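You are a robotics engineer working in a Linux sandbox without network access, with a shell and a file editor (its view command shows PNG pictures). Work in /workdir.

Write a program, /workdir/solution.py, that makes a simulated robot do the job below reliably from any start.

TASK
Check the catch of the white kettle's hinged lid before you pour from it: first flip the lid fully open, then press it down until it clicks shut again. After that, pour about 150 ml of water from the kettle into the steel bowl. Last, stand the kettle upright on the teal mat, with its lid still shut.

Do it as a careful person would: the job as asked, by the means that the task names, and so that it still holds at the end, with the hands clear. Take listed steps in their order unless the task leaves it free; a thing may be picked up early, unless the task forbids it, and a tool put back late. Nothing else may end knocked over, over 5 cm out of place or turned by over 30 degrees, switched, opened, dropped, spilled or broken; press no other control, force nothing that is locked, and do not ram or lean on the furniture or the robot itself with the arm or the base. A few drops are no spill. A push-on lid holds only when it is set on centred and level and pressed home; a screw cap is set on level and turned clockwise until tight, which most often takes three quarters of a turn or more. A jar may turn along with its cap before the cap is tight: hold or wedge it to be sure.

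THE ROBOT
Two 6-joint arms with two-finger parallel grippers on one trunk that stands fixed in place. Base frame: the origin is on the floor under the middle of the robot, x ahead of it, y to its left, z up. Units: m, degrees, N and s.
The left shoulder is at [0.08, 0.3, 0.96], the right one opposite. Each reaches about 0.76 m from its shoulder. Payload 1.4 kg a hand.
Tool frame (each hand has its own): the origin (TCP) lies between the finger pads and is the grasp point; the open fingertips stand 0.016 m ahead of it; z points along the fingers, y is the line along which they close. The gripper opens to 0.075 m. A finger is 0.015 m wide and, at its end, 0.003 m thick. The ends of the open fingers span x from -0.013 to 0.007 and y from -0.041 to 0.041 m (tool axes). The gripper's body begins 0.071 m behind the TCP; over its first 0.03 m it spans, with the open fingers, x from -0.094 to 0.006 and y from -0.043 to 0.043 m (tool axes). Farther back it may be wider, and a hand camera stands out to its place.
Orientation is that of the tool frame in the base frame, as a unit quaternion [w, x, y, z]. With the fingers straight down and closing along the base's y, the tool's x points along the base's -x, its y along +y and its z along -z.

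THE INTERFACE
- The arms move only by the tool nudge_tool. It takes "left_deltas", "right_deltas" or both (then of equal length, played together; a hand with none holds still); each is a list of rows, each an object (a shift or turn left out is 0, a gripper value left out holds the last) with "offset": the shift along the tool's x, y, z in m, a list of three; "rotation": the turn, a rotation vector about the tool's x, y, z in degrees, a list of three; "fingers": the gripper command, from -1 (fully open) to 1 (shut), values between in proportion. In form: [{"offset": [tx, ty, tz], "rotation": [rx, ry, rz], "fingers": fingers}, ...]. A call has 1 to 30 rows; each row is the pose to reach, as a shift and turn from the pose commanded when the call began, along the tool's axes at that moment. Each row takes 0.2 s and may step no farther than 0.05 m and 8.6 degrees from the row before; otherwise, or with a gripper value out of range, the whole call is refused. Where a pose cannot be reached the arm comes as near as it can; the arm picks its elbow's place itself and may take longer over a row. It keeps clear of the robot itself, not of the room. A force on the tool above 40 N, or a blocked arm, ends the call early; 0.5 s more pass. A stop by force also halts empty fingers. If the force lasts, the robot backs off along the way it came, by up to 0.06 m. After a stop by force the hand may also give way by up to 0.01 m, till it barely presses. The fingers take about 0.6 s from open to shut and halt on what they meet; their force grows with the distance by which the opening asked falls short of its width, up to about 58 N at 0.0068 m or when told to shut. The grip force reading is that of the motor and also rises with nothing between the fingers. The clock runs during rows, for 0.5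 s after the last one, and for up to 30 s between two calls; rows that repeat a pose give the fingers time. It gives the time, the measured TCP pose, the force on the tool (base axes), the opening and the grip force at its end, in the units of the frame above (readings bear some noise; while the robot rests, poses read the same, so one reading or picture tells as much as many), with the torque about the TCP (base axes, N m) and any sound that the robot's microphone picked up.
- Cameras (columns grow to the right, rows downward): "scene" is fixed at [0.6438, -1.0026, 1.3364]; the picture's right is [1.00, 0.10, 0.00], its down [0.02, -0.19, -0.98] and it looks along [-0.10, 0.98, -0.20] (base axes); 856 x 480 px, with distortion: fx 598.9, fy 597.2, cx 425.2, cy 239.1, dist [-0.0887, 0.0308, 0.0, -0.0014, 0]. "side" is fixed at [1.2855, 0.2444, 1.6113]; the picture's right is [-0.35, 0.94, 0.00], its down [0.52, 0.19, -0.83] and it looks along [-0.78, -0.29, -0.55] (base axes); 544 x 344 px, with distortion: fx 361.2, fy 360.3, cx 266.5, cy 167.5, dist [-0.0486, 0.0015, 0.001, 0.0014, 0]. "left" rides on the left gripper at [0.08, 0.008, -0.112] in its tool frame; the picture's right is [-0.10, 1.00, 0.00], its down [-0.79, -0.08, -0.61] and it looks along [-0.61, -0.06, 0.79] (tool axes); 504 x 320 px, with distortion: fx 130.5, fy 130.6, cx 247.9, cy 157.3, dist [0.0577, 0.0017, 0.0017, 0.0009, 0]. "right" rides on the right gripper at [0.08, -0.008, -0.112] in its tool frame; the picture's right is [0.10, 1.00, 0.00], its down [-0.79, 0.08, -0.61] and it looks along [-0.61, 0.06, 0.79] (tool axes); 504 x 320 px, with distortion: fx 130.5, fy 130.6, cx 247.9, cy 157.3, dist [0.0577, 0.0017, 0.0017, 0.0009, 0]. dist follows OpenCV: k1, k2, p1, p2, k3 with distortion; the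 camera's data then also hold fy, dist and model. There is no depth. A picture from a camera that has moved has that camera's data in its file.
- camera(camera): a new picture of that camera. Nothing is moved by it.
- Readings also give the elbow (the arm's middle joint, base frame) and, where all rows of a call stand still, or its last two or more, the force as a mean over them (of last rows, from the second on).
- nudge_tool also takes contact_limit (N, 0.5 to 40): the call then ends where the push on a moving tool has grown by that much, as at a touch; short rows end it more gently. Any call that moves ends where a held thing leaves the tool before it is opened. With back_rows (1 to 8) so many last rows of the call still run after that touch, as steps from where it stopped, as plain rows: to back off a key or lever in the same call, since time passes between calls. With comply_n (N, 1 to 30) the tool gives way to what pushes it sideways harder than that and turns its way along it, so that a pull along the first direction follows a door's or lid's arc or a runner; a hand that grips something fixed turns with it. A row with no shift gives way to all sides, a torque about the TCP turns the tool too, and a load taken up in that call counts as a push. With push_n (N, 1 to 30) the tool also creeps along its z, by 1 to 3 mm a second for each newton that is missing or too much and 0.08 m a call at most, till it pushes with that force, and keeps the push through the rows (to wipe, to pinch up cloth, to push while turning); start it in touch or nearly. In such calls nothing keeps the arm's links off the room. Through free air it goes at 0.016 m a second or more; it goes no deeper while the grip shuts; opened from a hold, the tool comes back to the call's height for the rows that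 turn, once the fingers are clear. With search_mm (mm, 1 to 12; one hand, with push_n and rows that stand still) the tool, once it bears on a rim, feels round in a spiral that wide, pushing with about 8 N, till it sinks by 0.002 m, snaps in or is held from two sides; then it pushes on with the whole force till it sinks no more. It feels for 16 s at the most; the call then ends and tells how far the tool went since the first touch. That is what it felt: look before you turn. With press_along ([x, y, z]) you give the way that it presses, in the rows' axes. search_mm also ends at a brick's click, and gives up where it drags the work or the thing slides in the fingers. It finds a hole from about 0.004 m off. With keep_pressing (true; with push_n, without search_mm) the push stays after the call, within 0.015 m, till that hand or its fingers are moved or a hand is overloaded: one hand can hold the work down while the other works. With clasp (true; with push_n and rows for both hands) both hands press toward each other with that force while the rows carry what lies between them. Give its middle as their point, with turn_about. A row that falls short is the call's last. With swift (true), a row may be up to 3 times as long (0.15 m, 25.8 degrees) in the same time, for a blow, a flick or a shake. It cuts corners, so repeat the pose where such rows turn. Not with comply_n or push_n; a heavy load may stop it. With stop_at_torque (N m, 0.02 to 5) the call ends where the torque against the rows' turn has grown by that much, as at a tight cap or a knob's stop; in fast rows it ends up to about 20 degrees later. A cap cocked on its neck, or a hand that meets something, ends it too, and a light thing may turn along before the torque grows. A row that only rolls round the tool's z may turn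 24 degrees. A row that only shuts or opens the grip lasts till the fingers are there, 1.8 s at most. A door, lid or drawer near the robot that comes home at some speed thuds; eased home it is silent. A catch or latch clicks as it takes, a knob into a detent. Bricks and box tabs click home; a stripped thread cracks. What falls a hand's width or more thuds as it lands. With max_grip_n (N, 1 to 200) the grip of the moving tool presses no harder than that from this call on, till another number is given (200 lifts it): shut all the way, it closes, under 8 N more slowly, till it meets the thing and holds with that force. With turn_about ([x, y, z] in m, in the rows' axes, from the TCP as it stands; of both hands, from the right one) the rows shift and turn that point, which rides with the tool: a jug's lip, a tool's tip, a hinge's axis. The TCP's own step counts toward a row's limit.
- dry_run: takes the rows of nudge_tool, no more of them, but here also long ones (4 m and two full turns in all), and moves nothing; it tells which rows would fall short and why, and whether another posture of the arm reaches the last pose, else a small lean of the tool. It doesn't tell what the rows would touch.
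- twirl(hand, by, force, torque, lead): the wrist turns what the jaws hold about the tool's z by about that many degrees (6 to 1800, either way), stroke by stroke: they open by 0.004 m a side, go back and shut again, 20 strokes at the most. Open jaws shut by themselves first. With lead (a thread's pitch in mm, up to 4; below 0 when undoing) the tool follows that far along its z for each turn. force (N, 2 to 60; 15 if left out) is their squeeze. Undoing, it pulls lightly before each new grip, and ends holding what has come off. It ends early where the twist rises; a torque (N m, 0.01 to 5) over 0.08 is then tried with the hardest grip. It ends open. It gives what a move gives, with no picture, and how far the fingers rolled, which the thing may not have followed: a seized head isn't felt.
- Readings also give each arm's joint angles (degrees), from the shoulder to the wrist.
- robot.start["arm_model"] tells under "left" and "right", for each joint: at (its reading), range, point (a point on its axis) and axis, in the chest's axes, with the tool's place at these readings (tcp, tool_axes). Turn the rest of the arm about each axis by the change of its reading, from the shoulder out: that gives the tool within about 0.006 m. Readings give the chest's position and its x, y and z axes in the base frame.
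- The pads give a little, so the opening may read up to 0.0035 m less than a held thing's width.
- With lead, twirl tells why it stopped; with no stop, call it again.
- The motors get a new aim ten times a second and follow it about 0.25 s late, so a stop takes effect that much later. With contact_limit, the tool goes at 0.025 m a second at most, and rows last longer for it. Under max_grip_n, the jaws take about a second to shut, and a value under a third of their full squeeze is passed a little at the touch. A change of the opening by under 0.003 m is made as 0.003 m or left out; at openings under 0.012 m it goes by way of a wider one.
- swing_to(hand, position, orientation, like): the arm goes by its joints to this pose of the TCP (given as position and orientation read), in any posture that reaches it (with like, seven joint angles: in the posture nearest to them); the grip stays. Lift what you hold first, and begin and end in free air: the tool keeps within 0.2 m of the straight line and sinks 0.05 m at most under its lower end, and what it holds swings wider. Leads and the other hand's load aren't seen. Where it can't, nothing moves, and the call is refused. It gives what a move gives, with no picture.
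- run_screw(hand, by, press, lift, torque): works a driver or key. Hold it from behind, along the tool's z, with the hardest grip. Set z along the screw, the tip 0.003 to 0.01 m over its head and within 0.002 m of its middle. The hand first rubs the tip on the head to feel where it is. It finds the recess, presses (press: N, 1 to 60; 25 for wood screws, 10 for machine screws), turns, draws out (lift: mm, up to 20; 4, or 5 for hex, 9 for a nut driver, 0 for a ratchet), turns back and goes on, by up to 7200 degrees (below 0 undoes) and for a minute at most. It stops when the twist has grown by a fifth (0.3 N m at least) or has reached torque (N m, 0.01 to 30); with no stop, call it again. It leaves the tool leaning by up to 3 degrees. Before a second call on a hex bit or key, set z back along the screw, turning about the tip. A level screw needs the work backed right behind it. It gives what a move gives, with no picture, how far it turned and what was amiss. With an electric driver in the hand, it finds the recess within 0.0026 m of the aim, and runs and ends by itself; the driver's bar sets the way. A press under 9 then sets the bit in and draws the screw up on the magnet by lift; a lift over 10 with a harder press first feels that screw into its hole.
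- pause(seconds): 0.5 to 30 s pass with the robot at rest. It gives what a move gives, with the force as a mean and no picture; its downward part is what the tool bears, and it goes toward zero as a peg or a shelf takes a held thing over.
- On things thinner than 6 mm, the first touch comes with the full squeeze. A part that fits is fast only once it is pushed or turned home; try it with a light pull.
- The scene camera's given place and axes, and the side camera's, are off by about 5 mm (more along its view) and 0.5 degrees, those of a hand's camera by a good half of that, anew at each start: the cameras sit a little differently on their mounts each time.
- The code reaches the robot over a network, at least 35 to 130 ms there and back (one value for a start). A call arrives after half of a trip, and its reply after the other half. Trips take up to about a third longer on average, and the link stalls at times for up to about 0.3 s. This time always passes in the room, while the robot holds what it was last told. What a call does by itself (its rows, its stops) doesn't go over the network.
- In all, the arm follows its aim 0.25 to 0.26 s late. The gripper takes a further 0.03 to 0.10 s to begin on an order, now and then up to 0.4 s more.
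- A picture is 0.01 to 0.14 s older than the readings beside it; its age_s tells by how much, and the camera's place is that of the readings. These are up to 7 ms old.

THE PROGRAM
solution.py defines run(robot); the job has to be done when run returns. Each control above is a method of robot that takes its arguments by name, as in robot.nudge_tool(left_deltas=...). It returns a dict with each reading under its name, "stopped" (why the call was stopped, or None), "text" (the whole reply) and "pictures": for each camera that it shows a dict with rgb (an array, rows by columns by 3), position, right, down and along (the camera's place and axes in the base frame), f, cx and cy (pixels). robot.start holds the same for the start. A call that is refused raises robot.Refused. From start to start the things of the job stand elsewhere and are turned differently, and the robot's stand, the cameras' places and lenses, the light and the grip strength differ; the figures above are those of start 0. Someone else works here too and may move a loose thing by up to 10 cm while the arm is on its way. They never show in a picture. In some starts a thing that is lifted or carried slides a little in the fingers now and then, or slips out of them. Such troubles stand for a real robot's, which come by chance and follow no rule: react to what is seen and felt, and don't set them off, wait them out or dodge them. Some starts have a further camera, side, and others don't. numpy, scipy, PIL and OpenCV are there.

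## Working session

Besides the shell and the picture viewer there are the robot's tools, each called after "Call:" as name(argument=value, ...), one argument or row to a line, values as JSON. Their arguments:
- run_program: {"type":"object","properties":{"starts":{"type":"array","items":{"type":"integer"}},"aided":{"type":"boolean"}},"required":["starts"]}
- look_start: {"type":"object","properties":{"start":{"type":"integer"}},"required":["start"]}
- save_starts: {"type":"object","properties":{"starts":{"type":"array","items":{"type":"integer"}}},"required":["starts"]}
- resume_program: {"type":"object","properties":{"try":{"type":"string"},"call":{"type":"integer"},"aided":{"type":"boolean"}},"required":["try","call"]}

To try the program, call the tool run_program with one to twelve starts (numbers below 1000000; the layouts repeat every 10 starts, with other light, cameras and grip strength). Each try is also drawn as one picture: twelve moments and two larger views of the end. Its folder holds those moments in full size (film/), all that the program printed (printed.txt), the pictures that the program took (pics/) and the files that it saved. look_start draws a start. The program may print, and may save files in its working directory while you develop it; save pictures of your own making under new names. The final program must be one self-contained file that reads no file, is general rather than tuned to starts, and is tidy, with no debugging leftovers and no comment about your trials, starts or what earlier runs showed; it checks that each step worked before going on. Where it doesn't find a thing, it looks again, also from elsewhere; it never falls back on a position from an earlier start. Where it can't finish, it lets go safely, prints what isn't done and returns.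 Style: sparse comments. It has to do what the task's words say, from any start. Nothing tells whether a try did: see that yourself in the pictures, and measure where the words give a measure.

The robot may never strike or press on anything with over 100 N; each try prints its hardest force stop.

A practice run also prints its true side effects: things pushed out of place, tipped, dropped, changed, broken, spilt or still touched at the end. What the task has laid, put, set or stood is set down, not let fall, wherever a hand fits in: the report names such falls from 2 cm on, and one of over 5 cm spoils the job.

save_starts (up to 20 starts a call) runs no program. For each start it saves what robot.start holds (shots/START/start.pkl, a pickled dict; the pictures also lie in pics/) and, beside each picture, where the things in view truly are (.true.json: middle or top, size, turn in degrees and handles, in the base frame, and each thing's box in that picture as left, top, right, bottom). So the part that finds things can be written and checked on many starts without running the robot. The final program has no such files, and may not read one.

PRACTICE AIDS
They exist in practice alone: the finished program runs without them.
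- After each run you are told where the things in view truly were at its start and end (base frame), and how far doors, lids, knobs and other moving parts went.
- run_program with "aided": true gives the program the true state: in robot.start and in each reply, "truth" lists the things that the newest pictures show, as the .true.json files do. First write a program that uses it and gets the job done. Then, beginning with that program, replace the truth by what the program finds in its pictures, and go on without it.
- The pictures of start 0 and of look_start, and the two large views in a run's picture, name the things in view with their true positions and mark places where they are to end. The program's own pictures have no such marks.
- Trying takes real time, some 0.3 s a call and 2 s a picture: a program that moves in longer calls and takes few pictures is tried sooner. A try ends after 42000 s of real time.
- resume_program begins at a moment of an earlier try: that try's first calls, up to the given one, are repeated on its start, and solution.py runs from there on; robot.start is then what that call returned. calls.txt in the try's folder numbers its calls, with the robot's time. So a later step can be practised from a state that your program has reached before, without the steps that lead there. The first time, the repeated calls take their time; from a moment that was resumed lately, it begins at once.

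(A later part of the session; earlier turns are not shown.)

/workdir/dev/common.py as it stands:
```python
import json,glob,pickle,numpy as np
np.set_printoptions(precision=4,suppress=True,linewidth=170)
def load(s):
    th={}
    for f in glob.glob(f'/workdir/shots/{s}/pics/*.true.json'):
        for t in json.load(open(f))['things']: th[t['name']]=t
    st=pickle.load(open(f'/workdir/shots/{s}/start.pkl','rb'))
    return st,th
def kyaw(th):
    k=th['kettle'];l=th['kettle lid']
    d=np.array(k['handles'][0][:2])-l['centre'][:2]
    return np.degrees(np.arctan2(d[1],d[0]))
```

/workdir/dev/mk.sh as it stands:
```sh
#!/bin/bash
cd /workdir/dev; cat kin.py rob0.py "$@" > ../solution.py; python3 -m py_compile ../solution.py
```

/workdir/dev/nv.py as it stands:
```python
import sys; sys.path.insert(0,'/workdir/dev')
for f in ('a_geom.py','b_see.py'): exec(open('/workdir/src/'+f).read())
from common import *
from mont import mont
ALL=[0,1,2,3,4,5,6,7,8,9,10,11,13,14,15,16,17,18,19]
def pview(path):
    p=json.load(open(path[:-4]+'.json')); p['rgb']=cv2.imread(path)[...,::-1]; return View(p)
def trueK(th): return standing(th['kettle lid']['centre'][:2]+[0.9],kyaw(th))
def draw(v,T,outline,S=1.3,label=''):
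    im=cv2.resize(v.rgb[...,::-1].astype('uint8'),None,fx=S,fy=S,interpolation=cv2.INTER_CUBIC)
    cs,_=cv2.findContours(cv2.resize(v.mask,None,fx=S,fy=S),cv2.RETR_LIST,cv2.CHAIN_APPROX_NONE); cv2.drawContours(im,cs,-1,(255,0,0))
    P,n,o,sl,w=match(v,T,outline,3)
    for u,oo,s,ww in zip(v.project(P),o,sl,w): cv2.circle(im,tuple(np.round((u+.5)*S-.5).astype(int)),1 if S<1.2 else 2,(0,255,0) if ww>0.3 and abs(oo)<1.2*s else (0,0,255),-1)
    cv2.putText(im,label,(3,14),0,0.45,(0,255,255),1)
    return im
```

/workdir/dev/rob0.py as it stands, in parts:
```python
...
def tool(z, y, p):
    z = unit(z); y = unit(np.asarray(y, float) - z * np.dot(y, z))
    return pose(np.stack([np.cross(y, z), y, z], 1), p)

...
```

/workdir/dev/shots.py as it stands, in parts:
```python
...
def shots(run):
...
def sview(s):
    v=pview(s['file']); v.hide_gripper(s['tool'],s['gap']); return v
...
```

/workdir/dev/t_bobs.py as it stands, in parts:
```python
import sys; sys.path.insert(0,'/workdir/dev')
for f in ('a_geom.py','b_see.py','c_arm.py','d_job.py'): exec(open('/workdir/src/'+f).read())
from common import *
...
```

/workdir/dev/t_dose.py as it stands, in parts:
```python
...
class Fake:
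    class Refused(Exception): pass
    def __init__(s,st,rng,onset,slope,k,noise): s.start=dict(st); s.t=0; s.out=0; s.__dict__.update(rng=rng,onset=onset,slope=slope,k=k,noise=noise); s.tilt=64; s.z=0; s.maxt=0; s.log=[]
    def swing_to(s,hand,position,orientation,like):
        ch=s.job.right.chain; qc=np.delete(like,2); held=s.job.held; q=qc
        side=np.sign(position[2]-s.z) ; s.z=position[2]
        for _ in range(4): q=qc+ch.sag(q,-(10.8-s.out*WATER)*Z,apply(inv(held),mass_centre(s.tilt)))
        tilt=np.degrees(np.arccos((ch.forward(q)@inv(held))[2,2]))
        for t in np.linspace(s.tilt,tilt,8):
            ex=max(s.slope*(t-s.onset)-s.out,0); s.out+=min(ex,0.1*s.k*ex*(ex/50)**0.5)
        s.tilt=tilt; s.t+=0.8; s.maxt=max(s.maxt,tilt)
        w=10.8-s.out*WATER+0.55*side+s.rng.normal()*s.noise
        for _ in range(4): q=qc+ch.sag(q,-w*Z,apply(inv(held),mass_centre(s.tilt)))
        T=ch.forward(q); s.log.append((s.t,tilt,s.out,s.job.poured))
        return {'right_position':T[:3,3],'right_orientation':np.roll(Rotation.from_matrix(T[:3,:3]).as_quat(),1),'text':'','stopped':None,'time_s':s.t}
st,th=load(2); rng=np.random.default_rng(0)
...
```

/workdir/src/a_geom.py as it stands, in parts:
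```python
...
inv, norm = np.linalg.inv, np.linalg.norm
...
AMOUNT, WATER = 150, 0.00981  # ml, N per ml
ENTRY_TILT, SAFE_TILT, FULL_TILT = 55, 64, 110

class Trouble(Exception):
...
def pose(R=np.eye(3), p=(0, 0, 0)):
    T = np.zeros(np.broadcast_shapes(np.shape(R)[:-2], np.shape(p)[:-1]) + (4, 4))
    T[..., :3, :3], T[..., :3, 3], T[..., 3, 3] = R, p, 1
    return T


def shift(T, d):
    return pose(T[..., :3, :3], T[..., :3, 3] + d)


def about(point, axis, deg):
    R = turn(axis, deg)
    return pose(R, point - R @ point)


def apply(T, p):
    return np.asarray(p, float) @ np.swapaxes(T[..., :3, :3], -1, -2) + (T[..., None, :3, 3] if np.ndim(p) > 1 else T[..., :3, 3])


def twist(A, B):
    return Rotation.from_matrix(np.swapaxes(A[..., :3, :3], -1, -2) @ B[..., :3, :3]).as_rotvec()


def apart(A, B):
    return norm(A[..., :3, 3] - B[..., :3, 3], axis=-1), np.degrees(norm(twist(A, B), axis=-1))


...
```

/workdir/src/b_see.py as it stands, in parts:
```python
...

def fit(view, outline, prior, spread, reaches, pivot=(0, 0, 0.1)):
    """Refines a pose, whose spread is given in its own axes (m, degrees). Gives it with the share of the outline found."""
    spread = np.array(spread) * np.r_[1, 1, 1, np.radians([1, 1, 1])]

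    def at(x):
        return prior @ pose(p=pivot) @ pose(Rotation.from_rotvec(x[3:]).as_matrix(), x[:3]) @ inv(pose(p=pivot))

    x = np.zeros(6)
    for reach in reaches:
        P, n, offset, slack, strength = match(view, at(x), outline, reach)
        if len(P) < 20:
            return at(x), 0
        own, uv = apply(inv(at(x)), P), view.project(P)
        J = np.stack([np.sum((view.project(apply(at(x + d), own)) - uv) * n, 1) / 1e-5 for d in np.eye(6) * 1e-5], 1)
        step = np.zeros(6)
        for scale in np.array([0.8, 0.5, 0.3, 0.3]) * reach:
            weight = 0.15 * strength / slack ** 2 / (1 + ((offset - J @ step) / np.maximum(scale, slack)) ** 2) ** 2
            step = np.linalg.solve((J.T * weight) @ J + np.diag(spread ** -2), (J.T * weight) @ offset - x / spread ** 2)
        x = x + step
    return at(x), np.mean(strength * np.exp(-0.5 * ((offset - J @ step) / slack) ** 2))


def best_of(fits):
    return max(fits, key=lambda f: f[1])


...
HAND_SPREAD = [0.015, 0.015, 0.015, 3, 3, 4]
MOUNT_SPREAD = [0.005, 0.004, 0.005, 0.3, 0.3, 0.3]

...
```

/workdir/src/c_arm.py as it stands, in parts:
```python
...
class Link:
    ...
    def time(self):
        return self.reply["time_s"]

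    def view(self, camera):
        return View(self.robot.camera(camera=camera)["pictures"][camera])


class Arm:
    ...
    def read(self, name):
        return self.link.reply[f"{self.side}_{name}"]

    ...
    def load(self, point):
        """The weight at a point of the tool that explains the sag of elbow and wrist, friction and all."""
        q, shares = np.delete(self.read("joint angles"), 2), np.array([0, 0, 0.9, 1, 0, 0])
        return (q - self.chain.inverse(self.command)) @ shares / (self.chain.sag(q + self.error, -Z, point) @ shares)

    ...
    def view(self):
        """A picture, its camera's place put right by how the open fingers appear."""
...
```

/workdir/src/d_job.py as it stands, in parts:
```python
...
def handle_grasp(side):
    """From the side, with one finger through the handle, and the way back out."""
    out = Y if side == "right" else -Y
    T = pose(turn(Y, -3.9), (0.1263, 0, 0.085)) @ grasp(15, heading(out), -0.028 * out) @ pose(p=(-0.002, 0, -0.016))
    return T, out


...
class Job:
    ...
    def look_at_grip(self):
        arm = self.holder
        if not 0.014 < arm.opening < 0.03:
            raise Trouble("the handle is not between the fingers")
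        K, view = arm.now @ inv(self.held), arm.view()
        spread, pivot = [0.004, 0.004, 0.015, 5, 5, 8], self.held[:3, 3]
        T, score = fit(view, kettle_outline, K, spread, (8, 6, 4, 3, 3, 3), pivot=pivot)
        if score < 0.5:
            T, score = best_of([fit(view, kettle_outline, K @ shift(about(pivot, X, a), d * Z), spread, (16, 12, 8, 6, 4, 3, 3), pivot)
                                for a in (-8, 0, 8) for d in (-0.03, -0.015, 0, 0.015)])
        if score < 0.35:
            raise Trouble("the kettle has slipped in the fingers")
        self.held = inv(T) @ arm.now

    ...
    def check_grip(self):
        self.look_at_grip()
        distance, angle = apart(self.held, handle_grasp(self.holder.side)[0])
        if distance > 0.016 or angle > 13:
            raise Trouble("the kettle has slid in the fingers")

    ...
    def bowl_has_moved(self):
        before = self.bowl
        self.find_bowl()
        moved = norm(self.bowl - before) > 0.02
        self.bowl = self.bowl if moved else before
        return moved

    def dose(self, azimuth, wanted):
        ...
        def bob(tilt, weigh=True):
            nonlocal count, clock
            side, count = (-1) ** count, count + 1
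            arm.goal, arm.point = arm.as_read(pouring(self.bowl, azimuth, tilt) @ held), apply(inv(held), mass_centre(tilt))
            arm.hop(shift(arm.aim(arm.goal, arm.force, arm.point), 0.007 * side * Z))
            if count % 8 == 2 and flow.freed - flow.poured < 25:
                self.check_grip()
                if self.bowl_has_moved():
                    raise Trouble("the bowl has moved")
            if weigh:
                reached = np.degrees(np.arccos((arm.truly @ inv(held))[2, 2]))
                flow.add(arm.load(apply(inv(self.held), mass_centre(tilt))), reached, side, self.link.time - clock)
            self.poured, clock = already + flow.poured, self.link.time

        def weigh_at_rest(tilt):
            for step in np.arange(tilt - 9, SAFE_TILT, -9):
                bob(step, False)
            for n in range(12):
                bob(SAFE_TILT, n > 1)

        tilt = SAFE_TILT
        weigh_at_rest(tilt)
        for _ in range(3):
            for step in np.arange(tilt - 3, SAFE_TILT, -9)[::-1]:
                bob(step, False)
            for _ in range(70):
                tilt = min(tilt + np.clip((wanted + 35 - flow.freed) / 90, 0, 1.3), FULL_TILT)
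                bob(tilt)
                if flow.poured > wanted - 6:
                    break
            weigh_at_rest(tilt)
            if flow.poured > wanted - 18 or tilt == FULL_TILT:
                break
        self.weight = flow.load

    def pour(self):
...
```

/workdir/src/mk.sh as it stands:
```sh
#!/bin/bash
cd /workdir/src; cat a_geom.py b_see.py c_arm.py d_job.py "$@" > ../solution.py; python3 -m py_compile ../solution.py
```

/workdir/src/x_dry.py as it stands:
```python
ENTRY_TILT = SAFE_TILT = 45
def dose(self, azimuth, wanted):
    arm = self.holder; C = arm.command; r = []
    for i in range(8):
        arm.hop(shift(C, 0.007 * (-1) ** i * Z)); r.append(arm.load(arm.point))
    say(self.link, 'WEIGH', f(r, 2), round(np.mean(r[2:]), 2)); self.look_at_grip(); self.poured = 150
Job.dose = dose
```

```bash
cd /workdir/src
python3 - <<'E'
s=open('b_see.py').read()
old=s[s.index('def fit(view'):s.index('    for reach in reaches:')]
new='''def fit(view, outline, prior, spread, reaches, pivot=(0, 0, 0.1), start=None):
    """Refines a pose, whose spread is given in its own axes (m, degrees). Gives it with the share of the outline found."""
    spread, frame = np.array(spread) * np.r_[1, 1, 1, np.radians([1, 1, 1])], prior @ pose(p=pivot)

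    def at(x):
        return frame @ pose(Rotation.from_rotvec(x[3:]).as_matrix(), x[:3]) @ inv(pose(p=pivot))

    x = np.zeros(6) if start is None else np.r_[apply(inv(frame) @ start, pivot), twist(prior, start)]
'''
s=s.replace(old,new)
s=s.replace("MOUNT_SPREAD = [","GRIP_SPREAD = [0.004, 0.004, 0.015, 5, 5, 8]\nMOUNT_SPREAD = [")
open('b_see.py','w').write(s)
s=open('d_job.py').read()
old=s[s.index('        K, view = arm.now @ inv(self.held), arm.view()'):s.index('        if score < 0.35:')]
new='''        hold, K, view = handle_grasp(arm.side)[0], arm.now @ inv(self.held), arm.view()

        def refine(start, reaches):
            return fit(view, kettle_outline, arm.now @ inv(hold), GRIP_SPREAD, reaches, hold[:3, 3], start)

        T, score = refine(K, (8, 6, 4, 3, 3, 3))
        if score < 0.5:
            T, score = best_of([refine(K @ shift(about(hold[:3, 3], X, a), d * Z), (16, 12, 8, 6, 4, 3, 3))
                                for a in (-8, 0, 8) for d in (-0.03, -0.015, 0, 0.015)])
'''
s=s.replace(old,new)
old=s[s.index('            if count % 8 == 2 and'):s.index('            if weigh:')]
new='''            if count % 4 == 2 and (tilt == SAFE_TILT or flow.freed - flow.poured < 25):
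                self.check_grip()
                if count % 12 == 10 and self.bowl_has_moved():
                    raise Trouble("the bowl has moved")
'''
s=s.replace(old,new)
s=s.replace("        for _ in range(3):\n            for step in np.arange(tilt - 3","        for short in (25, 10, 10):  # stops a little early at first, and tops up after weighing\n            for step in np.arange(tilt - 3")
s=s.replace("if flow.poured > wanted - 6:","if flow.poured > wanted - short:")
s=s.replace("if flow.poured > wanted - 18 or","if flow.poured > wanted - 14 or")
open('d_job.py','w').write(s)
s=open('a_geom.py').read()
s=s.replace("55, 64, 110","55, 67, 110")
open('a_geom.py','w').write(s)
E
cat ../dev/shots.py; ls ../runs | tail -40; ls ../runs/038_start126 ../runs/038_start126/pics | head -30
```

```text
# shots.py run idx... : draws fits logged in shots.pkl
import sys; sys.path.insert(0,'/workdir/dev')
from nv import *
import glob, pickle
def shots(run):
    S=pickle.load(open(f'/workdir/runs/{run}/shots.pkl','rb')); files=[f for f in sorted(glob.glob(f'/workdir/runs/{run}/pics/*.png')) if f.endswith(('left.png','right.png')) and '/000_' not in f]
    k=0; seen={}
    for s in S:
        if s['n'] not in seen:
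            # match by the camera's place
            best=min(files,key=lambda f:(not f.endswith(s['camera']+'.png'))*9+norm(np.array(json.load(open(f[:-4]+'.json'))['position'])-apply(s['tool'],[0.08,0.008*(1 if s['camera']=='left' else -1),-0.112]))+2e-5*abs(int(f.split('/')[-1][:3])-s['n']*1.1))
            seen[s['n']]=best
        s['file']=seen[s['n']]
    return S
def sview(s):
    v=pview(s['file']); v.hide_gripper(s['tool'],s['gap']); return v
if __name__=='__main__':
    ims=[]
    for a in sys.argv[2:]:
        run,idx=a.split(':'); S=shots(run)
        for i in idx.split(','):
            s=S[int(i)]; ims.append(draw(sview(s),s['K'],kettle_outline,1.3,f"{run} {i} {s['file'].split('/')[-1]}"))
    mont(ims,int(sys.argv[1]),'/tmp/o.png')
035_start100
035_start119
035_start123
035_start126
035_start129
035_start137
035_start140
035_start141
035_start143
035_start144
035_start145
035_start148
036_start100
036_start143
036_start144
036_start145
036_start146
036_start147
036_start149
036_start150
037_start143
037_start145
037_start146
037_start147
037_start149
037_start153
038_start103
038_start119
038_start121
038_start126
038_start129
038_start142
039_start103
039_start119
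039_start121
039_start124
039_start127
039_start142
040_start119
040_start121
../runs/038_start126:
bobs.pkl
calls.txt
film
film.png
log.txt
pics
printed.txt
shots.pkl
solution.py

../runs/038_start126/pics:
000_left.json
000_left.png
000_right.json
000_right.png
000_scene.json
000_scene.png
000_side.json
000_side.png
003_scene.json
003_scene.png
004_side.json
004_side.png
007_left.json
007_left.png
008_scene.json
008_scene.png
009_side.json
009_side.png
```

```bash
cd /workdir/dev; cat nv.py | head -30; cat > t_held2.py <<'E'
from shots import *
import shots as SH
g={}
for f in ('a_geom.py','b_see.py','c_arm.py','d_job.py'): exec(open('/workdir/src/'+f).read(),g)
np.set_printoptions(precision=1,suppress=True,linewidth=200)
from multiprocessing import Pool
def one(run):
    S=[s for s in shots(run) if s['tag']=='grip' and s['camera']=='right']; hold=g['handle_grasp']('right')[0]; out=[run]
    Ho=Hn=inv(S[0]['K'])@S[0]['tool']
    for s in S:
        v=sview(s); tool=s['tool']
        To,so=g['fit'](v,g['kettle_outline'],tool@inv(Ho),g['GRIP_SPREAD'],(8,6,4,3,3,3),Ho[:3,3]); Ho=inv(To)@tool
        Tn,sn=g['fit'](v,g['kettle_outline'],tool@inv(hold),g['GRIP_SPREAD'],(8,6,4,3,3,3),hold[:3,3],tool@inv(Hn)); Hn=inv(Tn)@tool
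        d=lambda H:np.r_[(H-hold)[:3,3]*1000,np.degrees(Rotation.from_matrix(H[:3,:3]@hold[:3,:3].T).as_rotvec())]
        c=lambda H:apply(inv(H),[0.006,0,0.075])*1000
        out.append(f"  tilt {np.degrees(np.arccos(s['K'][2,2])):4.0f} old {so:.2f} {d(Ho)} {c(Ho)} | new {sn:.2f} {d(Hn)} {c(Hn)}")
    return '\n'.join(out)
with Pool(4) as p:
    for r in p.map(one,sys.argv[1:]): print(r)
E
python3 t_held2.py 033_start124 033_start119 038_start103 038_start121
```

```text
import sys; sys.path.insert(0,'/workdir/dev')
for f in ('a_geom.py','b_see.py'): exec(open('/workdir/src/'+f).read())
from common import *
from mont import mont
ALL=[0,1,2,3,4,5,6,7,8,9,10,11,13,14,15,16,17,18,19]
def pview(path):
    p=json.load(open(path[:-4]+'.json')); p['rgb']=cv2.imread(path)[...,::-1]; return View(p)
def trueK(th): return standing(th['kettle lid']['centre'][:2]+[0.9],kyaw(th))
def draw(v,T,outline,S=1.3,label=''):
    im=cv2.resize(v.rgb[...,::-1].astype('uint8'),None,fx=S,fy=S,interpolation=cv2.INTER_CUBIC)
    cs,_=cv2.findContours(cv2.resize(v.mask,None,fx=S,fy=S),cv2.RETR_LIST,cv2.CHAIN_APPROX_NONE); cv2.drawContours(im,cs,-1,(255,0,0))
    P,n,o,sl,w=match(v,T,outline,3)
    for u,oo,s,ww in zip(v.project(P),o,sl,w): cv2.circle(im,tuple(np.round((u+.5)*S-.5).astype(int)),1 if S<1.2 else 2,(0,255,0) if ww>0.3 and abs(oo)<1.2*s else (0,0,255),-1)
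    cv2.putText(im,label,(3,14),0,0.45,(0,255,255),1)
    return im
033_start124
  tilt    3 old 0.59 [-1.7  2.4 -0.6  1.9  1.   0.4] [  12.3 -118.8   -8. ] | new 0.58 [-1.4  0.8 -0.4  1.5  1.1 -1.3] [  12.3 -119.4   -6.2]
  tilt    4 old 0.54 [-1.4  3.1 -1.   1.8  0.4  0.4] [  10.5 -119.2   -7.9] | new 0.54 [-1.4  0.8 -0.9  2.   0.4 -0.7] [  10.6 -119.3   -7.7]
  tilt    3 old 0.66 [-4.4  2.8 -0.4  1.1 -0.  -0.6] [   9.9 -116.4   -6.4] | new 0.60 [-4.4  0.5 -0.1  1.3 -0.1 -1.6] [  10.2 -116.6   -6.6]
  tilt    3 old 0.71 [-4.2  2.6 -0.1  0.3  0.  -0.4] [  10.3 -116.5   -7.2] | new 0.65 [-4.2  0.2  0.3  0.8 -0.1 -1.7] [  10.5 -116.9   -6.7]
  tilt   60 old 0.63 [-2.7  5.3 -0.3 -1.3  1.2  1.8] [  12.7 -117.5   -8.8] | new 0.63 [-2.3  1.7  0.3 -0.3  1.  -0.3] [  12.7 -118.3   -7.8]
  tilt   67 old 0.66 [-1.3  7.5 -0.3 -1.3  1.2  3.2] [  12.9 -118.7   -9.5] | new 0.64 [-1.6  1.6  0.5 -0.5  0.8  0.1] [  12.8 -118.9   -8.9]
  tilt   68 old 0.66 [-1.6  9.5 -0.1 -1.4  1.3  3.9] [  13.1 -118.4   -9. ] | new 0.61 [-2.   1.   0.9 -0.1  0.7 -0.5] [  12.9 -118.7   -8. ]
  tilt   75 old 0.67 [-1.5 10.7 -0.6 -1.6  1.4  4.7] [  13.  -118.3   -9.5] | new 0.63 [-1.8  1.4  0.2 -0.3  1.  -0.3] [  12.7 -118.8   -8. ]
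  tilt   85 old 0.67 [-1.1 11.8 -0.5 -1.7  1.4  5.1] [  13.1 -118.7   -9.2] | new 0.61 [-1.7  2.4  0.5 -0.7  0.8  0.1] [  12.6 -118.9   -8.2]
  tilt   69 old 0.63 [-0.5 10.2 -0.7 -4.2  0.3  6.8] [  11.6 -118.9  -15.7] | new 0.68 [-1.3  1.3 -0.  -3.9  0.   2.5] [  11.5 -118.7  -15.6]
  tilt    6 old 0.47 [-1.1 10.9 -0.7 -3.6  2.8  5.7] [  16.1 -118.2  -11.2] | new 0.53 [-3.3 -0.2  2.4 -4.   0.6  1. ] [  14.7 -117.1  -13.4]
033_start119
  tilt    8 old 0.69 [-0.6  0.8 -1.5  1.4 -0.8 -0.3] [   7.7 -120.2   -9.7] | new 0.69 [-0.6  0.7 -1.6  1.2 -0.7 -0.2] [   7.8 -120.1   -9.9]
  tilt    8 old 0.72 [-0.7  1.4  0.7 -0.5 -1.1  0.6] [   9.5 -120.   -10.9] | new 0.72 [-0.8  0.6  0.8 -0.4 -1.   0.2] [   9.6 -120.1  -10.9]
  tilt    8 old 0.64 [-1.3  2.2  1.8 -0.  -0.8  0.3] [  10.7 -119.6   -9. ] | new 0.63 [-1.2  0.8  2.   0.3 -0.8 -0.5] [  10.9 -119.9   -8.7]
  tilt    8 old 0.67 [-1.2  3.2  1.7 -0.5 -0.6  1.1] [  11.1 -119.5   -9.7] | new 0.61 [-1.1  0.7  2.   0.1 -0.7 -0.2] [  11.3 -119.9   -9.3]
  tilt    8 old 0.72 [-1.5  3.8  2.2 -0.6  0.3  1.7] [  13.8 -119.    -9.8] | new 0.61 [-1.2  1.2  2.8 -0.5  0.4 -0.4] [  14.  -119.7   -7.9]
  tilt    9 old 0.64 [-0.7  5.9  0.4 -0.8  1.6  1.9] [  14.2 -119.5   -8. ] | new 0.63 [-0.6  1.9  1.2  0.4  1.2 -0.5] [  13.9 -120.    -6.6]
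  tilt   53 old 0.47 [-0.7  5.8  7.4 -2.7  0.9  2.6] [  19.8 -119.8   -9. ] | new 0.49 [-1.3 -0.2  7.6 -1.   0.6  0.4] [  19.9 -119.6   -9.7]
  tilt   62 old 0.60 [-0.6  5.5  8.  -5.6  1.5  2.4] [  21.3 -119.6   -9.8] | new 0.49 [-1.3 -0.4  8.2 -1.5  0.5  0.4] [  20.2 -119.7  -10.2]
  tilt   62 old 0.65 [-0.1  5.9  7.7 -6.4  1.9  2.2] [  21.6 -120.1   -9.3] | new 0.48 [-1.1 -0.4  8.3 -1.8  0.4  0.4] [  20.  -119.9  -10.3]
  tilt   68 old 0.61 [-0.   3.7  9.2 -9.9  1.7  1.4] [  22.1 -120.3  -11.5] | new 0.41 [-0.6 -0.2  8.4 -2.9 -0.5  0.6] [  18.  -120.6  -11.6]
  tilt   77 old 0.60 [ -0.8   2.1   9.4 -10.5   1.5   1.2] [  21.9 -119.6  -12.9] | new 0.43 [-0.7  0.2  8.  -3.5 -0.   0.5] [  18.5 -120.4  -11.1]
  tilt   61 old 0.63 [ -0.4   1.3   9.6 -10.    1.8   0.8] [  22.7 -120.   -12.5] | new 0.44 [-0.7 -0.5  8.8 -3.  -0.5  1.1] [  18.8 -120.3  -12.7]
  tilt   61 old 0.65 [-1.7  0.5  9.2 -9.9  1.6  0.5] [  21.8 -118.9  -12.8] | new 0.44 [-1.6 -0.4  8.2 -3.4 -0.4  0.6] [  18.2 -119.6  -11.8]
  tilt   61 old 0.67 [ -1.2   0.3   9.8 -10.3   1.5   0.3] [  22.2 -119.4  -12.8] | new 0.45 [-1.1 -0.3  8.6 -3.4 -0.5  0.8] [  18.4 -120.   -12. ]
  tilt    4 old 0.49 [ -0.9  -0.3  10.3 -12.3   0.5   0.6] [  20.3 -120.   -15.3] | new 0.40 [-0.4 -0.5  5.1  0.3 -0.1  2.2] [  17.2 -120.1  -14.1]
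038_start103
  tilt    5 old 0.72 [ 0.3  1.9 -1.9  0.2 -1.1 -0.6] [   6.1 -121.1   -8.5] | new 0.72 [ 0.5  1.9 -2.   0.3 -0.9 -0.6] [   6.3 -121.2   -8.4]
  tilt    5 old 0.69 [ 0.6  3.  -2.4  1.  -0.9 -0.5] [   6.  -121.3   -7.6] | new 0.67 [ 0.5  1.7 -2.3  1.2 -0.9 -1.2] [   6.  -121.4   -7.3]
  tilt    5 old 0.74 [ 0.8  2.6 -1.2  0.9  0.1 -0.5] [   9.1 -121.5   -7. ] | new 0.73 [ 0.6  0.2 -1.   1.   0.  -1.5] [   9.2 -121.5   -7.3]
  tilt    5 old 0.74 [ 0.8  2.3 -1.7  0.5  0.1 -0.3] [   8.9 -121.4   -8. ] | new 0.75 [ 0.6  0.3 -1.5  0.4  0.1 -1.2] [   9.  -121.4   -8.1]
  tilt   47 old 0.64 [ 1.2  4.8 -2.6 -0.8  1.2  0.7] [  10.1 -121.4   -7.7] | new 0.60 [ 0.2  2.1 -1.8 -0.6  0.5 -0.8] [   9.2 -120.8   -7.3]
  tilt   46 old 0.66 [ 1.1  7.6 -2.8 -1.5  1.5  2.6] [  10.6 -121.1   -8.9] | new 0.61 [ 0.8  2.6 -1.6 -0.7  0.8 -0.1] [  10.1 -121.3   -8.2]
038_start121
  tilt    1 old 0.54 [ 0.4  1.7 -4.3  2.1  1.  -0.5] [   8.4 -120.8   -8. ] | new 0.55 [ 0.1  1.4 -4.3  1.7  0.9 -0.2] [   8.5 -120.5   -8.9]
  tilt    1 old 0.56 [ 0.4  2.5 -4.4  2.5  1.  -0.1] [   8.3 -120.8   -7.8] | new 0.56 [ 0.1  1.5 -4.3  1.4  1.  -0.2] [   8.4 -120.4   -9. ]
  tilt    2 old 0.59 [-0.3  3.  -4.2  2.7  1.6  0.4] [  10.  -120.    -7.9] | new 0.60 [-0.6  1.4 -4.1  1.3  1.6 -0.1] [  10.1 -119.7   -8.9]
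  tilt    1 old 0.59 [-0.7  3.7 -5.9  3.3  1.5  1.5] [   8.6 -119.3   -9.8] | new 0.58 [-0.7  1.1 -5.5  1.5  1.7 -0.4] [   8.8 -119.6   -8.8]
  tilt   45 old 0.73 [-1.7  6.  -4.7  0.2  1.2  1.5] [   8.2 -118.4   -8.2] | new 0.74 [-2.   3.4 -4.5 -0.2  1.1  0.5] [   8.3 -118.2   -8.9]
  tilt   45 old 0.33 [-1.6  5.9  4.  -2.2 -1.1  1.6] [  11.9 -119.3   -8.4] | new 0.34 [-2.  -0.1  4.8 -1.4 -1.6 -1.4] [  11.7 -119.6   -8.1]
```

```bash
cd /workdir/src; cp ../tmp/b_see_ctx8.py b_see.py
python3 - <<'E'
s=open('d_job.py').read(); o=open('../tmp/d_job_ctx8.py').read()
old=o[o.index('        K, view = arm.now @ inv(self.held), arm.view()'):o.index('        if score < 0.35:')]
new=s[s.index('        hold, K, view = handle_grasp'):s.index('        if score < 0.35:')]
open('d_job.py','w').write(s.replace(new,old))
E
cd ../dev; cat > t_held3.py <<'E'
import sys,glob,pickle
for f in ('a_geom.py','b_see.py','c_arm.py','d_job.py'): exec(open('/workdir/src/'+f).read())
for d in sorted(glob.glob('/workdir/runs/03[0-9]_*/shots.pkl')):
    S=[s for s in pickle.load(open(d,'rb')) if s['tag']=='grip']
    if len(S)<3: continue
    o=[]
    for s in S:
        H=inv(s['K'])@s['tool']; hold=handle_grasp(s['camera'])[0]; a,b=apart(H,hold); c=[0,0,0.085]
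        o.append(f"{s['camera'][0]}{a*1000:.0f}/{b:.0f}>{norm(apply(inv(H),c)-apply(inv(hold),c))*1000:.0f}/{np.degrees(np.arccos(H[2,:3]@hold[2,:3])):.0f}")
    print(d.split('/')[3],' '.join(o))
E
python3 t_held3.py
```

```text
033_start100 r3/0>4/0 r4/1>4/0 r3/1>4/1 r4/1>4/1 r5/3>2/2 r6/3>2/2 r8/4>2/2 r8/4>2/2 r9/4>2/2 r9/5>1/2 r10/5>2/3 l1/1>1/0 l1/1>1/0 l1/3>3/2 l1/3>3/2
033_start119 r2/2>3/1 r1/1>2/1 r3/1>1/1 r3/2>2/1 r3/1>3/0 r2/2>4/2 r8/6>11/6 r9/7>11/6 r9/6>11/6 r10/10>11/10 r10/10>11/10 r10/10>12/10 r10/10>11/10 r10/10>11/10 r10/13>10/13 l1/1>3/0 l1/2>3/1 l1/2>4/1 l2/3>5/1
033_start120 r3/1>1/1 r3/2>3/1 r3/3>3/1 r3/3>3/1 r5/4>3/1 r6/4>3/2 r7/5>3/2 r7/5>3/2 r8/5>3/1 r8/5>3/1 r7/5>4/2 l1/1>1/0 l1/1>1/0 l1/4>4/3 l1/4>5/3
033_start121 r4/1>4/1 r4/2>4/2 r4/2>4/2 r4/2>4/2 r4/6>7/4 r4/7>8/5 r5/7>8/5 r5/7>8/5 r5/7>8/5 r4/9>10/7 r3/8>10/7 r3/8>10/6
033_start123 r2/2>2/2 r3/0>3/0 r2/1>3/1 r2/1>2/1
033_start124 r2/2>3/2 r3/2>3/2 r5/2>6/1 r5/1>6/0 r5/2>4/2 r7/3>3/2 r9/4>3/2 r10/5>3/2 r11/5>3/2 r10/8>5/4 r9/12>10/10
033_start125 r4/2>4/1 r5/3>4/1 r7/4>6/2 r7/5>6/2 r8/5>6/2 r9/6>7/2 r9/6>7/2 r9/6>8/2 r10/6>8/2 r10/7>8/2 r10/7>7/2 r10/6>6/2 l3/2>5/2 l3/2>5/2 l4/3>4/1 l6/3>4/2
033_start126 r5/2>4/1 r5/2>4/1 r4/1>5/0 r4/1>5/0 r6/4>7/4 r6/6>8/5 r7/7>9/6 r8/8>9/6 r8/9>10/7 r10/10>10/7 r11/10>11/6 l3/2>1/1 l5/2>1/1 l6/3>2/2 l8/4>2/2
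033_start127 r3/2>4/1 r3/3>4/1 r4/3>5/2 r5/4>6/2 r6/4>4/2 r7/4>5/2 r7/5>5/2 r8/5>5/2 r9/6>5/3 r9/6>5/2 r9/7>7/3 l4/1>3/1 l4/1>3/1 l4/1>4/1 l4/1>4/1
033_start128 r5/2>5/2 r6/2>5/1 r7/3>4/2 r8/3>4/2 r9/3>4/2 r9/4>5/3 r9/4>5/3 r9/4>5/3 r9/5>4/3 r9/5>5/3 r9/5>4/3 r9/5>5/3 r9/4>5/2 l3/1>2/1 l4/1>2/1 l5/2>3/1 l6/3>2/1
033_start129 r5/2>5/1 r6/3>5/1 r5/4>5/1 r6/3>5/1 r5/4>6/1 r7/5>5/1 r9/6>6/2 r10/7>7/2 r12/7>7/2 r12/7>6/1 r10/6>5/2 l2/2>4/2 l2/2>5/2 l3/2>4/2 l4/2>4/2
033_start142 r3/1>2/1 r3/1>4/1 r3/2>5/2 r3/2>5/2 r4/2>5/2 r5/3>5/2 r5/3>5/2 r5/3>5/2 r5/3>5/2 r6/3>5/2 r5/3>6/2 l4/2>3/1 l4/2>3/1 l25/8>27/8 l25/8>27/8 l4/2>3/2 l4/2>4/2 l4/1>3/1 l5/2>3/1
034_start123 r2/2>2/2 r4/1>2/1 r2/1>1/1 r2/1>1/1
035_start100 r2/1>1/1 r3/1>2/0 r2/1>2/1 r2/1>1/1
038_start103 r2/2>3/2 r2/1>3/1 r2/1>3/1 r2/1>2/0 r3/2>3/2 r6/4>4/2
038_start119 r2/1>2/0 r3/1>2/1 r3/2>4/1 r4/2>3/1 r6/4>3/2 r14/10>12/9
038_start121 r3/1>3/1 r4/2>4/2 r4/2>3/2 r5/3>3/3 r6/2>2/1 r14/10>11/10
038_start126 r1/1>2/0 r1/0>2/0 r22/6>23/6 r22/5>24/5 r2/1>3/0 r3/0>3/0 r4/1>3/1 r4/1>2/0 r7/3>3/2 r10/10>10/9
038_start129 r1/2>4/2 r2/3>4/2 r3/3>5/2 r3/4>5/3 r5/5>4/4 r6/6>5/4
038_start142 r3/1>2/0 r5/2>2/1 r6/3>1/2 r7/4>1/1 r9/4>1/1 r12/12>14/9
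039_start103 r2/1>3/1 r3/1>2/0 r3/1>3/0 r3/1>2/0 r6/3>4/2 r8/5>4/3 r9/5>4/3 r8/4>3/2 r8/5>4/3 r9/5>3/2 r9/5>4/2 r8/4>3/2 r8/5>4/2 r8/5>4/3 r8/5>4/2 r8/5>4/3 r9/5>4/3
039_start119 r2/1>3/0 r3/2>3/1 r4/3>3/1 r6/3>3/1 r7/5>4/3 r8/6>6/3 r7/7>7/4 r7/7>7/4 r7/7>7/4 r7/7>7/4 r7/7>7/4 r7/7>7/4 r7/7>8/4 r7/7>7/4 r6/7>7/4 r7/7>7/4 r7/7>7/4
039_start121 r6/1>7/1 r6/1>7/1 r6/1>6/1 r6/2>6/1 r7/2>5/2 r2/4>2/4 r2/8>7/8 r1/6>4/6 r2/8>7/8 r1/6>4/5 r1/6>4/6 r1/6>4/6 r2/5>2/4 r1/6>4/5 r2/4>2/4 r2/6>4/6 r2/5>2/5
039_start124 r1/1>2/1 r2/2>2/1 r3/2>4/2 r3/2>3/2 r7/6>9/6 r10/9>12/9 r10/9>12/8 r10/9>12/8 r10/9>12/8 r10/9>12/8 r10/9>12/8 r10/9>12/8 r10/10>13/8 r11/10>11/9 r11/10>11/9 r11/10>11/9 r11/10>11/9
039_start127 r1/1>3/0 r2/2>3/1 r3/3>4/2 r4/4>5/2 r5/4>4/2 r6/5>4/3 r6/5>4/2 r6/5>4/3 r6/5>4/3 r6/5>4/3 r6/5>4/3 r6/5>4/3 r6/5>4/3 r6/5>4/3 r6/5>4/3 r6/5>5/3 r6/5>4/3
039_start142 r1/2>3/1 r2/2>4/1 r3/3>3/1 r5/4>3/1 r6/4>3/1 r10/6>11/3 r9/6>11/3 r9/8>13/6 r10/7>12/4 r10/9>14/7 r10/7>11/4 r10/6>10/3 r9/7>11/3 r10/6>10/3 r9/7>11/4 r10/6>11/3 r10/6>11/3
```

```bash
cd /workdir/src
python3 - <<'E'
s=open('d_job.py').read()
old=s[s.index('        distance, angle = apart(self.held, handle_grasp(self.holder.side)[0])'):s.index('            raise Trouble("the kettle has slid in the fingers")')]
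new='''        slip, middle = inv(self.held) , 0.085 * Z
'''
new='''        slip, middle = handle_grasp(self.holder.side)[0] @ inv(self.held), 0.085 * Z
        if norm(apply(slip, middle) - middle) > 0.018 or slip[2, 2] < np.cos(np.radians(16)):
'''
open('d_job.py','w').write(s.replace(old,new))
E
cd ../dev; python3 - <<'E'
s=open('t_dose.py').read()
s=s.replace("ex=max(s.slope*(t-s.onset)-s.out,0); s.out+=min(ex,0.1*s.k*ex*(ex/50)**0.5)","ex=max(s.slope*(t-s.onset)-s.out,0); s.out+=min(ex,0.1*s.k*ex*(ex/50)**0.2)")
s=s.replace("w=10.8-s.out*WATER+0.55*side+s.rng.normal()*s.noise","w=10.8-s.out*WATER+0.55*side+s.rng.normal()*(0.08 if tilt<71 else s.noise)-WATER*(s.d1*(tilt-67)+s.d2*((tilt-67)/25)**2)")
s=s.replace("s.tilt=64; s.z=0;","s.tilt=67; s.d1=rng.normal(0.4,0.3); s.d2=rng.normal(0,8); s.z=0;")
s=s.replace("return {'right_position'","return {'right_joint angles':np.insert(q,2,0),'right_position'")
s=s[:s.index("if __name__")]+'''
def cell(a):
    global rng; k,onset,slope=a; rng=np.random.default_rng(int(k*100+onset))
    R=[one(onset,slope,k,0.13) for _ in range(12)]
    o=np.array([r.out for r,j in R]); e=np.array([j.poured-r.out for r,j in R])
    return (k,onset,slope,'out',o.mean().round(),o.std().round(),o.min().round(),o.max().round(),'est err',e.mean().round(),e.std().round(),'time',np.mean([r.t for r,j in R]).round(),'maxtilt',np.mean([r.maxt for r,j in R]).round())
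if __name__=='__main__':
  from multiprocessing import Pool
  t0=time.time(); r,j=one(83,20,0.35,0.13); print(np.round(r.log,1).tolist(),time.time()-t0)
  with Pool(4) as p:
    for r in p.map(cell,[(k,o,s) for k in (0.15,0.35,0.7) for o,s in ((72,23),(83,20),(84,17),(92,15))]): print(*r)
'''
open('t_dose.py','w').write(s)
E
nproc; OMP_NUM_THREADS=1 python3 t_dose.py
```

```text
2
[[0.8, 67.2, 0.0, 0.0], [1.6, 67.2, 0.0, 0.0], [2.4, 67.2, 0.0, 0.0], [3.2, 67.2, 0.0, 0.4], [4.0, 67.2, 0.0, 0.9], [4.8, 67.2, 0.0, 0.4], [5.6, 67.2, 0.0, 0.4], [6.4, 67.2, 0.0, 0.5], [7.2, 67.2, 0.0, 0.9], [8.0, 67.2, 0.0, 0.9], [8.8, 67.2, 0.0, 0.8], [9.6, 67.2, 0.0, 1.5], [10.4, 68.5, 0.0, 1.5], [11.2, 69.7, 0.0, 1.5], [12.0, 71.1, 0.0, 1.6], [12.8, 72.3, 0.0, 0.6], [13.6, 73.7, 0.0, 0.6], [14.4, 74.9, 0.0, 0.2], [15.2, 76.3, 0.0, 0.2], [16.0, 77.5, 0.0, 0.2], [16.8, 78.8, 0.0, 0.2], [17.6, 80.1, 0.0, 0.4], [18.4, 81.4, 0.0, 0.6], [19.2, 82.7, 0.0, 0.2], [20.0, 84.0, 1.8, 0.7], [20.8, 85.4, 9.3, 1.5], [21.6, 86.7, 22.0, 12.1], [22.4, 88.1, 39.1, 25.4], [23.2, 89.1, 58.0, 46.0], [24.0, 89.9, 76.7, 66.2], [24.8, 90.4, 93.6, 85.5], [25.6, 91.0, 108.7, 97.9], [26.4, 91.3, 121.9, 111.9], [27.2, 91.7, 133.3, 121.1], [28.0, 82.9, 135.0, 134.0], [28.8, 73.9, 135.0, 134.0], [29.6, 68.2, 135.0, 134.0], [30.4, 68.1, 135.0, 134.0], [31.2, 68.1, 135.0, 134.0], [32.0, 68.1, 135.0, 136.6], [32.8, 68.1, 135.0, 133.5], [33.6, 68.1, 135.0, 130.7], [34.4, 68.1, 135.0, 130.8], [35.2, 68.1, 135.0, 130.5], [36.0, 68.1, 135.0, 131.7], [36.8, 68.1, 135.0, 130.4], [37.6, 68.1, 135.0, 129.5], [38.4, 68.1, 135.0, 128.4], [39.2, 70.8, 135.0, 128.2], [40.0, 79.7, 135.0, 128.2], [40.8, 88.7, 135.0, 128.2], [41.6, 92.3, 139.8, 128.2], [42.4, 92.4, 151.4, 139.8], [43.2, 83.7, 152.9, 149.0], [44.0, 74.7, 152.9, 149.0], [44.8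, 68.3, 152.9, 149.0], [45.6, 68.3, 152.9, 149.0], [46.4, 68.3, 152.9, 149.0], [47.2, 68.3, 152.9, 150.4], [48.0, 68.3, 152.9, 150.7], [48.8, 68.3, 152.9, 152.0], [49.6, 68.3, 152.9, 150.6], [50.4, 68.3, 152.9, 151.3], [51.2, 68.3, 152.9, 151.0], [52.0, 68.3, 152.9, 151.4], [52.8, 68.3, 152.9, 150.5], [53.6, 68.3, 152.9, 150.1]] 0.32854390144348145
0.15 72 23 out 146.0 5.0 139.0 156.0 est err -1.0 4.0 time 37.0 maxtilt 83.0
0.15 83 20 out 145.0 6.0 133.0 154.0 est err -1.0 4.0 time 46.0 maxtilt 95.0
0.15 84 17 out 144.0 4.0 138.0 153.0 est err -1.0 3.0 time 52.0 maxtilt 97.0
0.15 92 15 out 143.0 6.0 134.0 157.0 est err 1.0 4.0 time 60.0 maxtilt 106.0
0.35 72 23 out 146.0 6.0 139.0 165.0 est err -1.0 2.0 time 31.0 maxtilt 81.0
0.35 83 20 out 145.0 5.0 133.0 154.0 est err 0.0 4.0 time 43.0 maxtilt 93.0
0.35 84 17 out 140.0 5.0 131.0 147.0 est err 1.0 4.0 time 52.0 maxtilt 94.0
0.35 92 15 out 138.0 6.0 126.0 150.0 est err 3.0 4.0 time 62.0 maxtilt 103.0
0.7 72 23 out 145.0 6.0 137.0 156.0 est err 2.0 3.0 time 36.0 maxtilt 80.0
0.7 83 20 out 140.0 6.0 131.0 149.0 est err 4.0 4.0 time 48.0 maxtilt 91.0
0.7 84 17 out 137.0 4.0 132.0 146.0 est err 3.0 3.0 time 51.0 maxtilt 93.0
0.7 92 15 out 138.0 4.0 133.0 145.0 est err 4.0 3.0 time 61.0 maxtilt 102.0
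```

```bash
cd /workdir/src
python3 - <<'E'
s=open('d_job.py').read()
s=s.replace("np.arange(tilt - 3, SAFE_TILT, -9)[::-1]","np.arange(tilt - 1, SAFE_TILT, -9)[::-1]")
s=s.replace("""or tilt == FULL_TILT:
                break
""","""or tilt == FULL_TILT:
                break
            tilt -= 2
""")
open('d_job.py','w').write(s)
E
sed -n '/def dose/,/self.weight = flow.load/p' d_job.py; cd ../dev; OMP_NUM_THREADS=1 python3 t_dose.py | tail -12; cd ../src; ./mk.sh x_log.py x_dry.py
```

```text
    def dose(self, azimuth, wanted):
        """Tilts the kettle little by little and weighs it by the wrist's sag, bobbing so that the friction cancels."""
        arm, held, already = self.holder, self.held, self.poured
        flow, count, clock = Flow(), 0, self.link.time

        def bob(tilt, weigh=True):
            nonlocal count, clock
            side, count = (-1) ** count, count + 1
            arm.goal, arm.point = arm.as_read(pouring(self.bowl, azimuth, tilt) @ held), apply(inv(held), mass_centre(tilt))
            arm.hop(shift(arm.aim(arm.goal, arm.force, arm.point), 0.007 * side * Z))
            if count % 4 == 2 and (tilt == SAFE_TILT or flow.freed - flow.poured < 25):
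                self.check_grip()
                if count % 12 == 10 and self.bowl_has_moved():
                    raise Trouble("the bowl has moved")
            if weigh:
                reached = np.degrees(np.arccos((arm.truly @ inv(held))[2, 2]))
                flow.add(arm.load(apply(inv(self.held), mass_centre(tilt))), reached, side, self.link.time - clock)
            self.poured, clock = already + flow.poured, self.link.time

        def weigh_at_rest(tilt):
            for step in np.arange(tilt - 9, SAFE_TILT, -9):
                bob(step, False)
            for n in range(12):
                bob(SAFE_TILT, n > 1)

        tilt = SAFE_TILT
        weigh_at_rest(tilt)
        for short in (25, 10, 10):  # stops a little early at first, and tops up after weighing
            for step in np.arange(tilt - 1, SAFE_TILT, -9)[::-1]:
                bob(step, False)
            for _ in range(70):
                tilt = min(tilt + np.clip((wanted + 35 - flow.freed) / 90, 0, 1.3), FULL_TILT)
                bob(tilt)
                if flow.poured > wanted - short:
                    break
            weigh_at_rest(tilt)
            if flow.poured > wanted - 14 or tilt == FULL_TILT:
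                break
            tilt -= 2
        self.weight = flow.load
0.15 72 23 out 150.0 7.0 133.0 161.0 est err -2.0 3.0 time 41.0 maxtilt 82.0
0.15 83 20 out 150.0 5.0 139.0 157.0 est err -2.0 4.0 time 49.0 maxtilt 95.0
0.15 84 17 out 147.0 5.0 138.0 155.0 est err -2.0 2.0 time 50.0 maxtilt 97.0
0.15 92 15 out 146.0 8.0 129.0 158.0 est err -2.0 4.0 time 60.0 maxtilt 106.0
0.35 72 23 out 147.0 6.0 139.0 165.0 est err -1.0 3.0 time 32.0 maxtilt 81.0
0.35 83 20 out 142.0 4.0 136.0 150.0 est err 2.0 2.0 time 47.0 maxtilt 92.0
0.35 84 17 out 142.0 5.0 133.0 153.0 est err 1.0 3.0 time 52.0 maxtilt 94.0
0.35 92 15 out 140.0 5.0 135.0 151.0 est err 1.0 3.0 time 62.0 maxtilt 103.0
0.7 72 23 out 144.0 7.0 131.0 158.0 est err 0.0 3.0 time 38.0 maxtilt 79.0
0.7 83 20 out 140.0 8.0 129.0 158.0 est err 1.0 5.0 time 49.0 maxtilt 91.0
0.7 84 17 out 138.0 3.0 132.0 144.0 est err 3.0 3.0 time 54.0 maxtilt 93.0
0.7 92 15 out 139.0 6.0 128.0 154.0 est err 3.0 4.0 time 63.0 maxtilt 102.0
```

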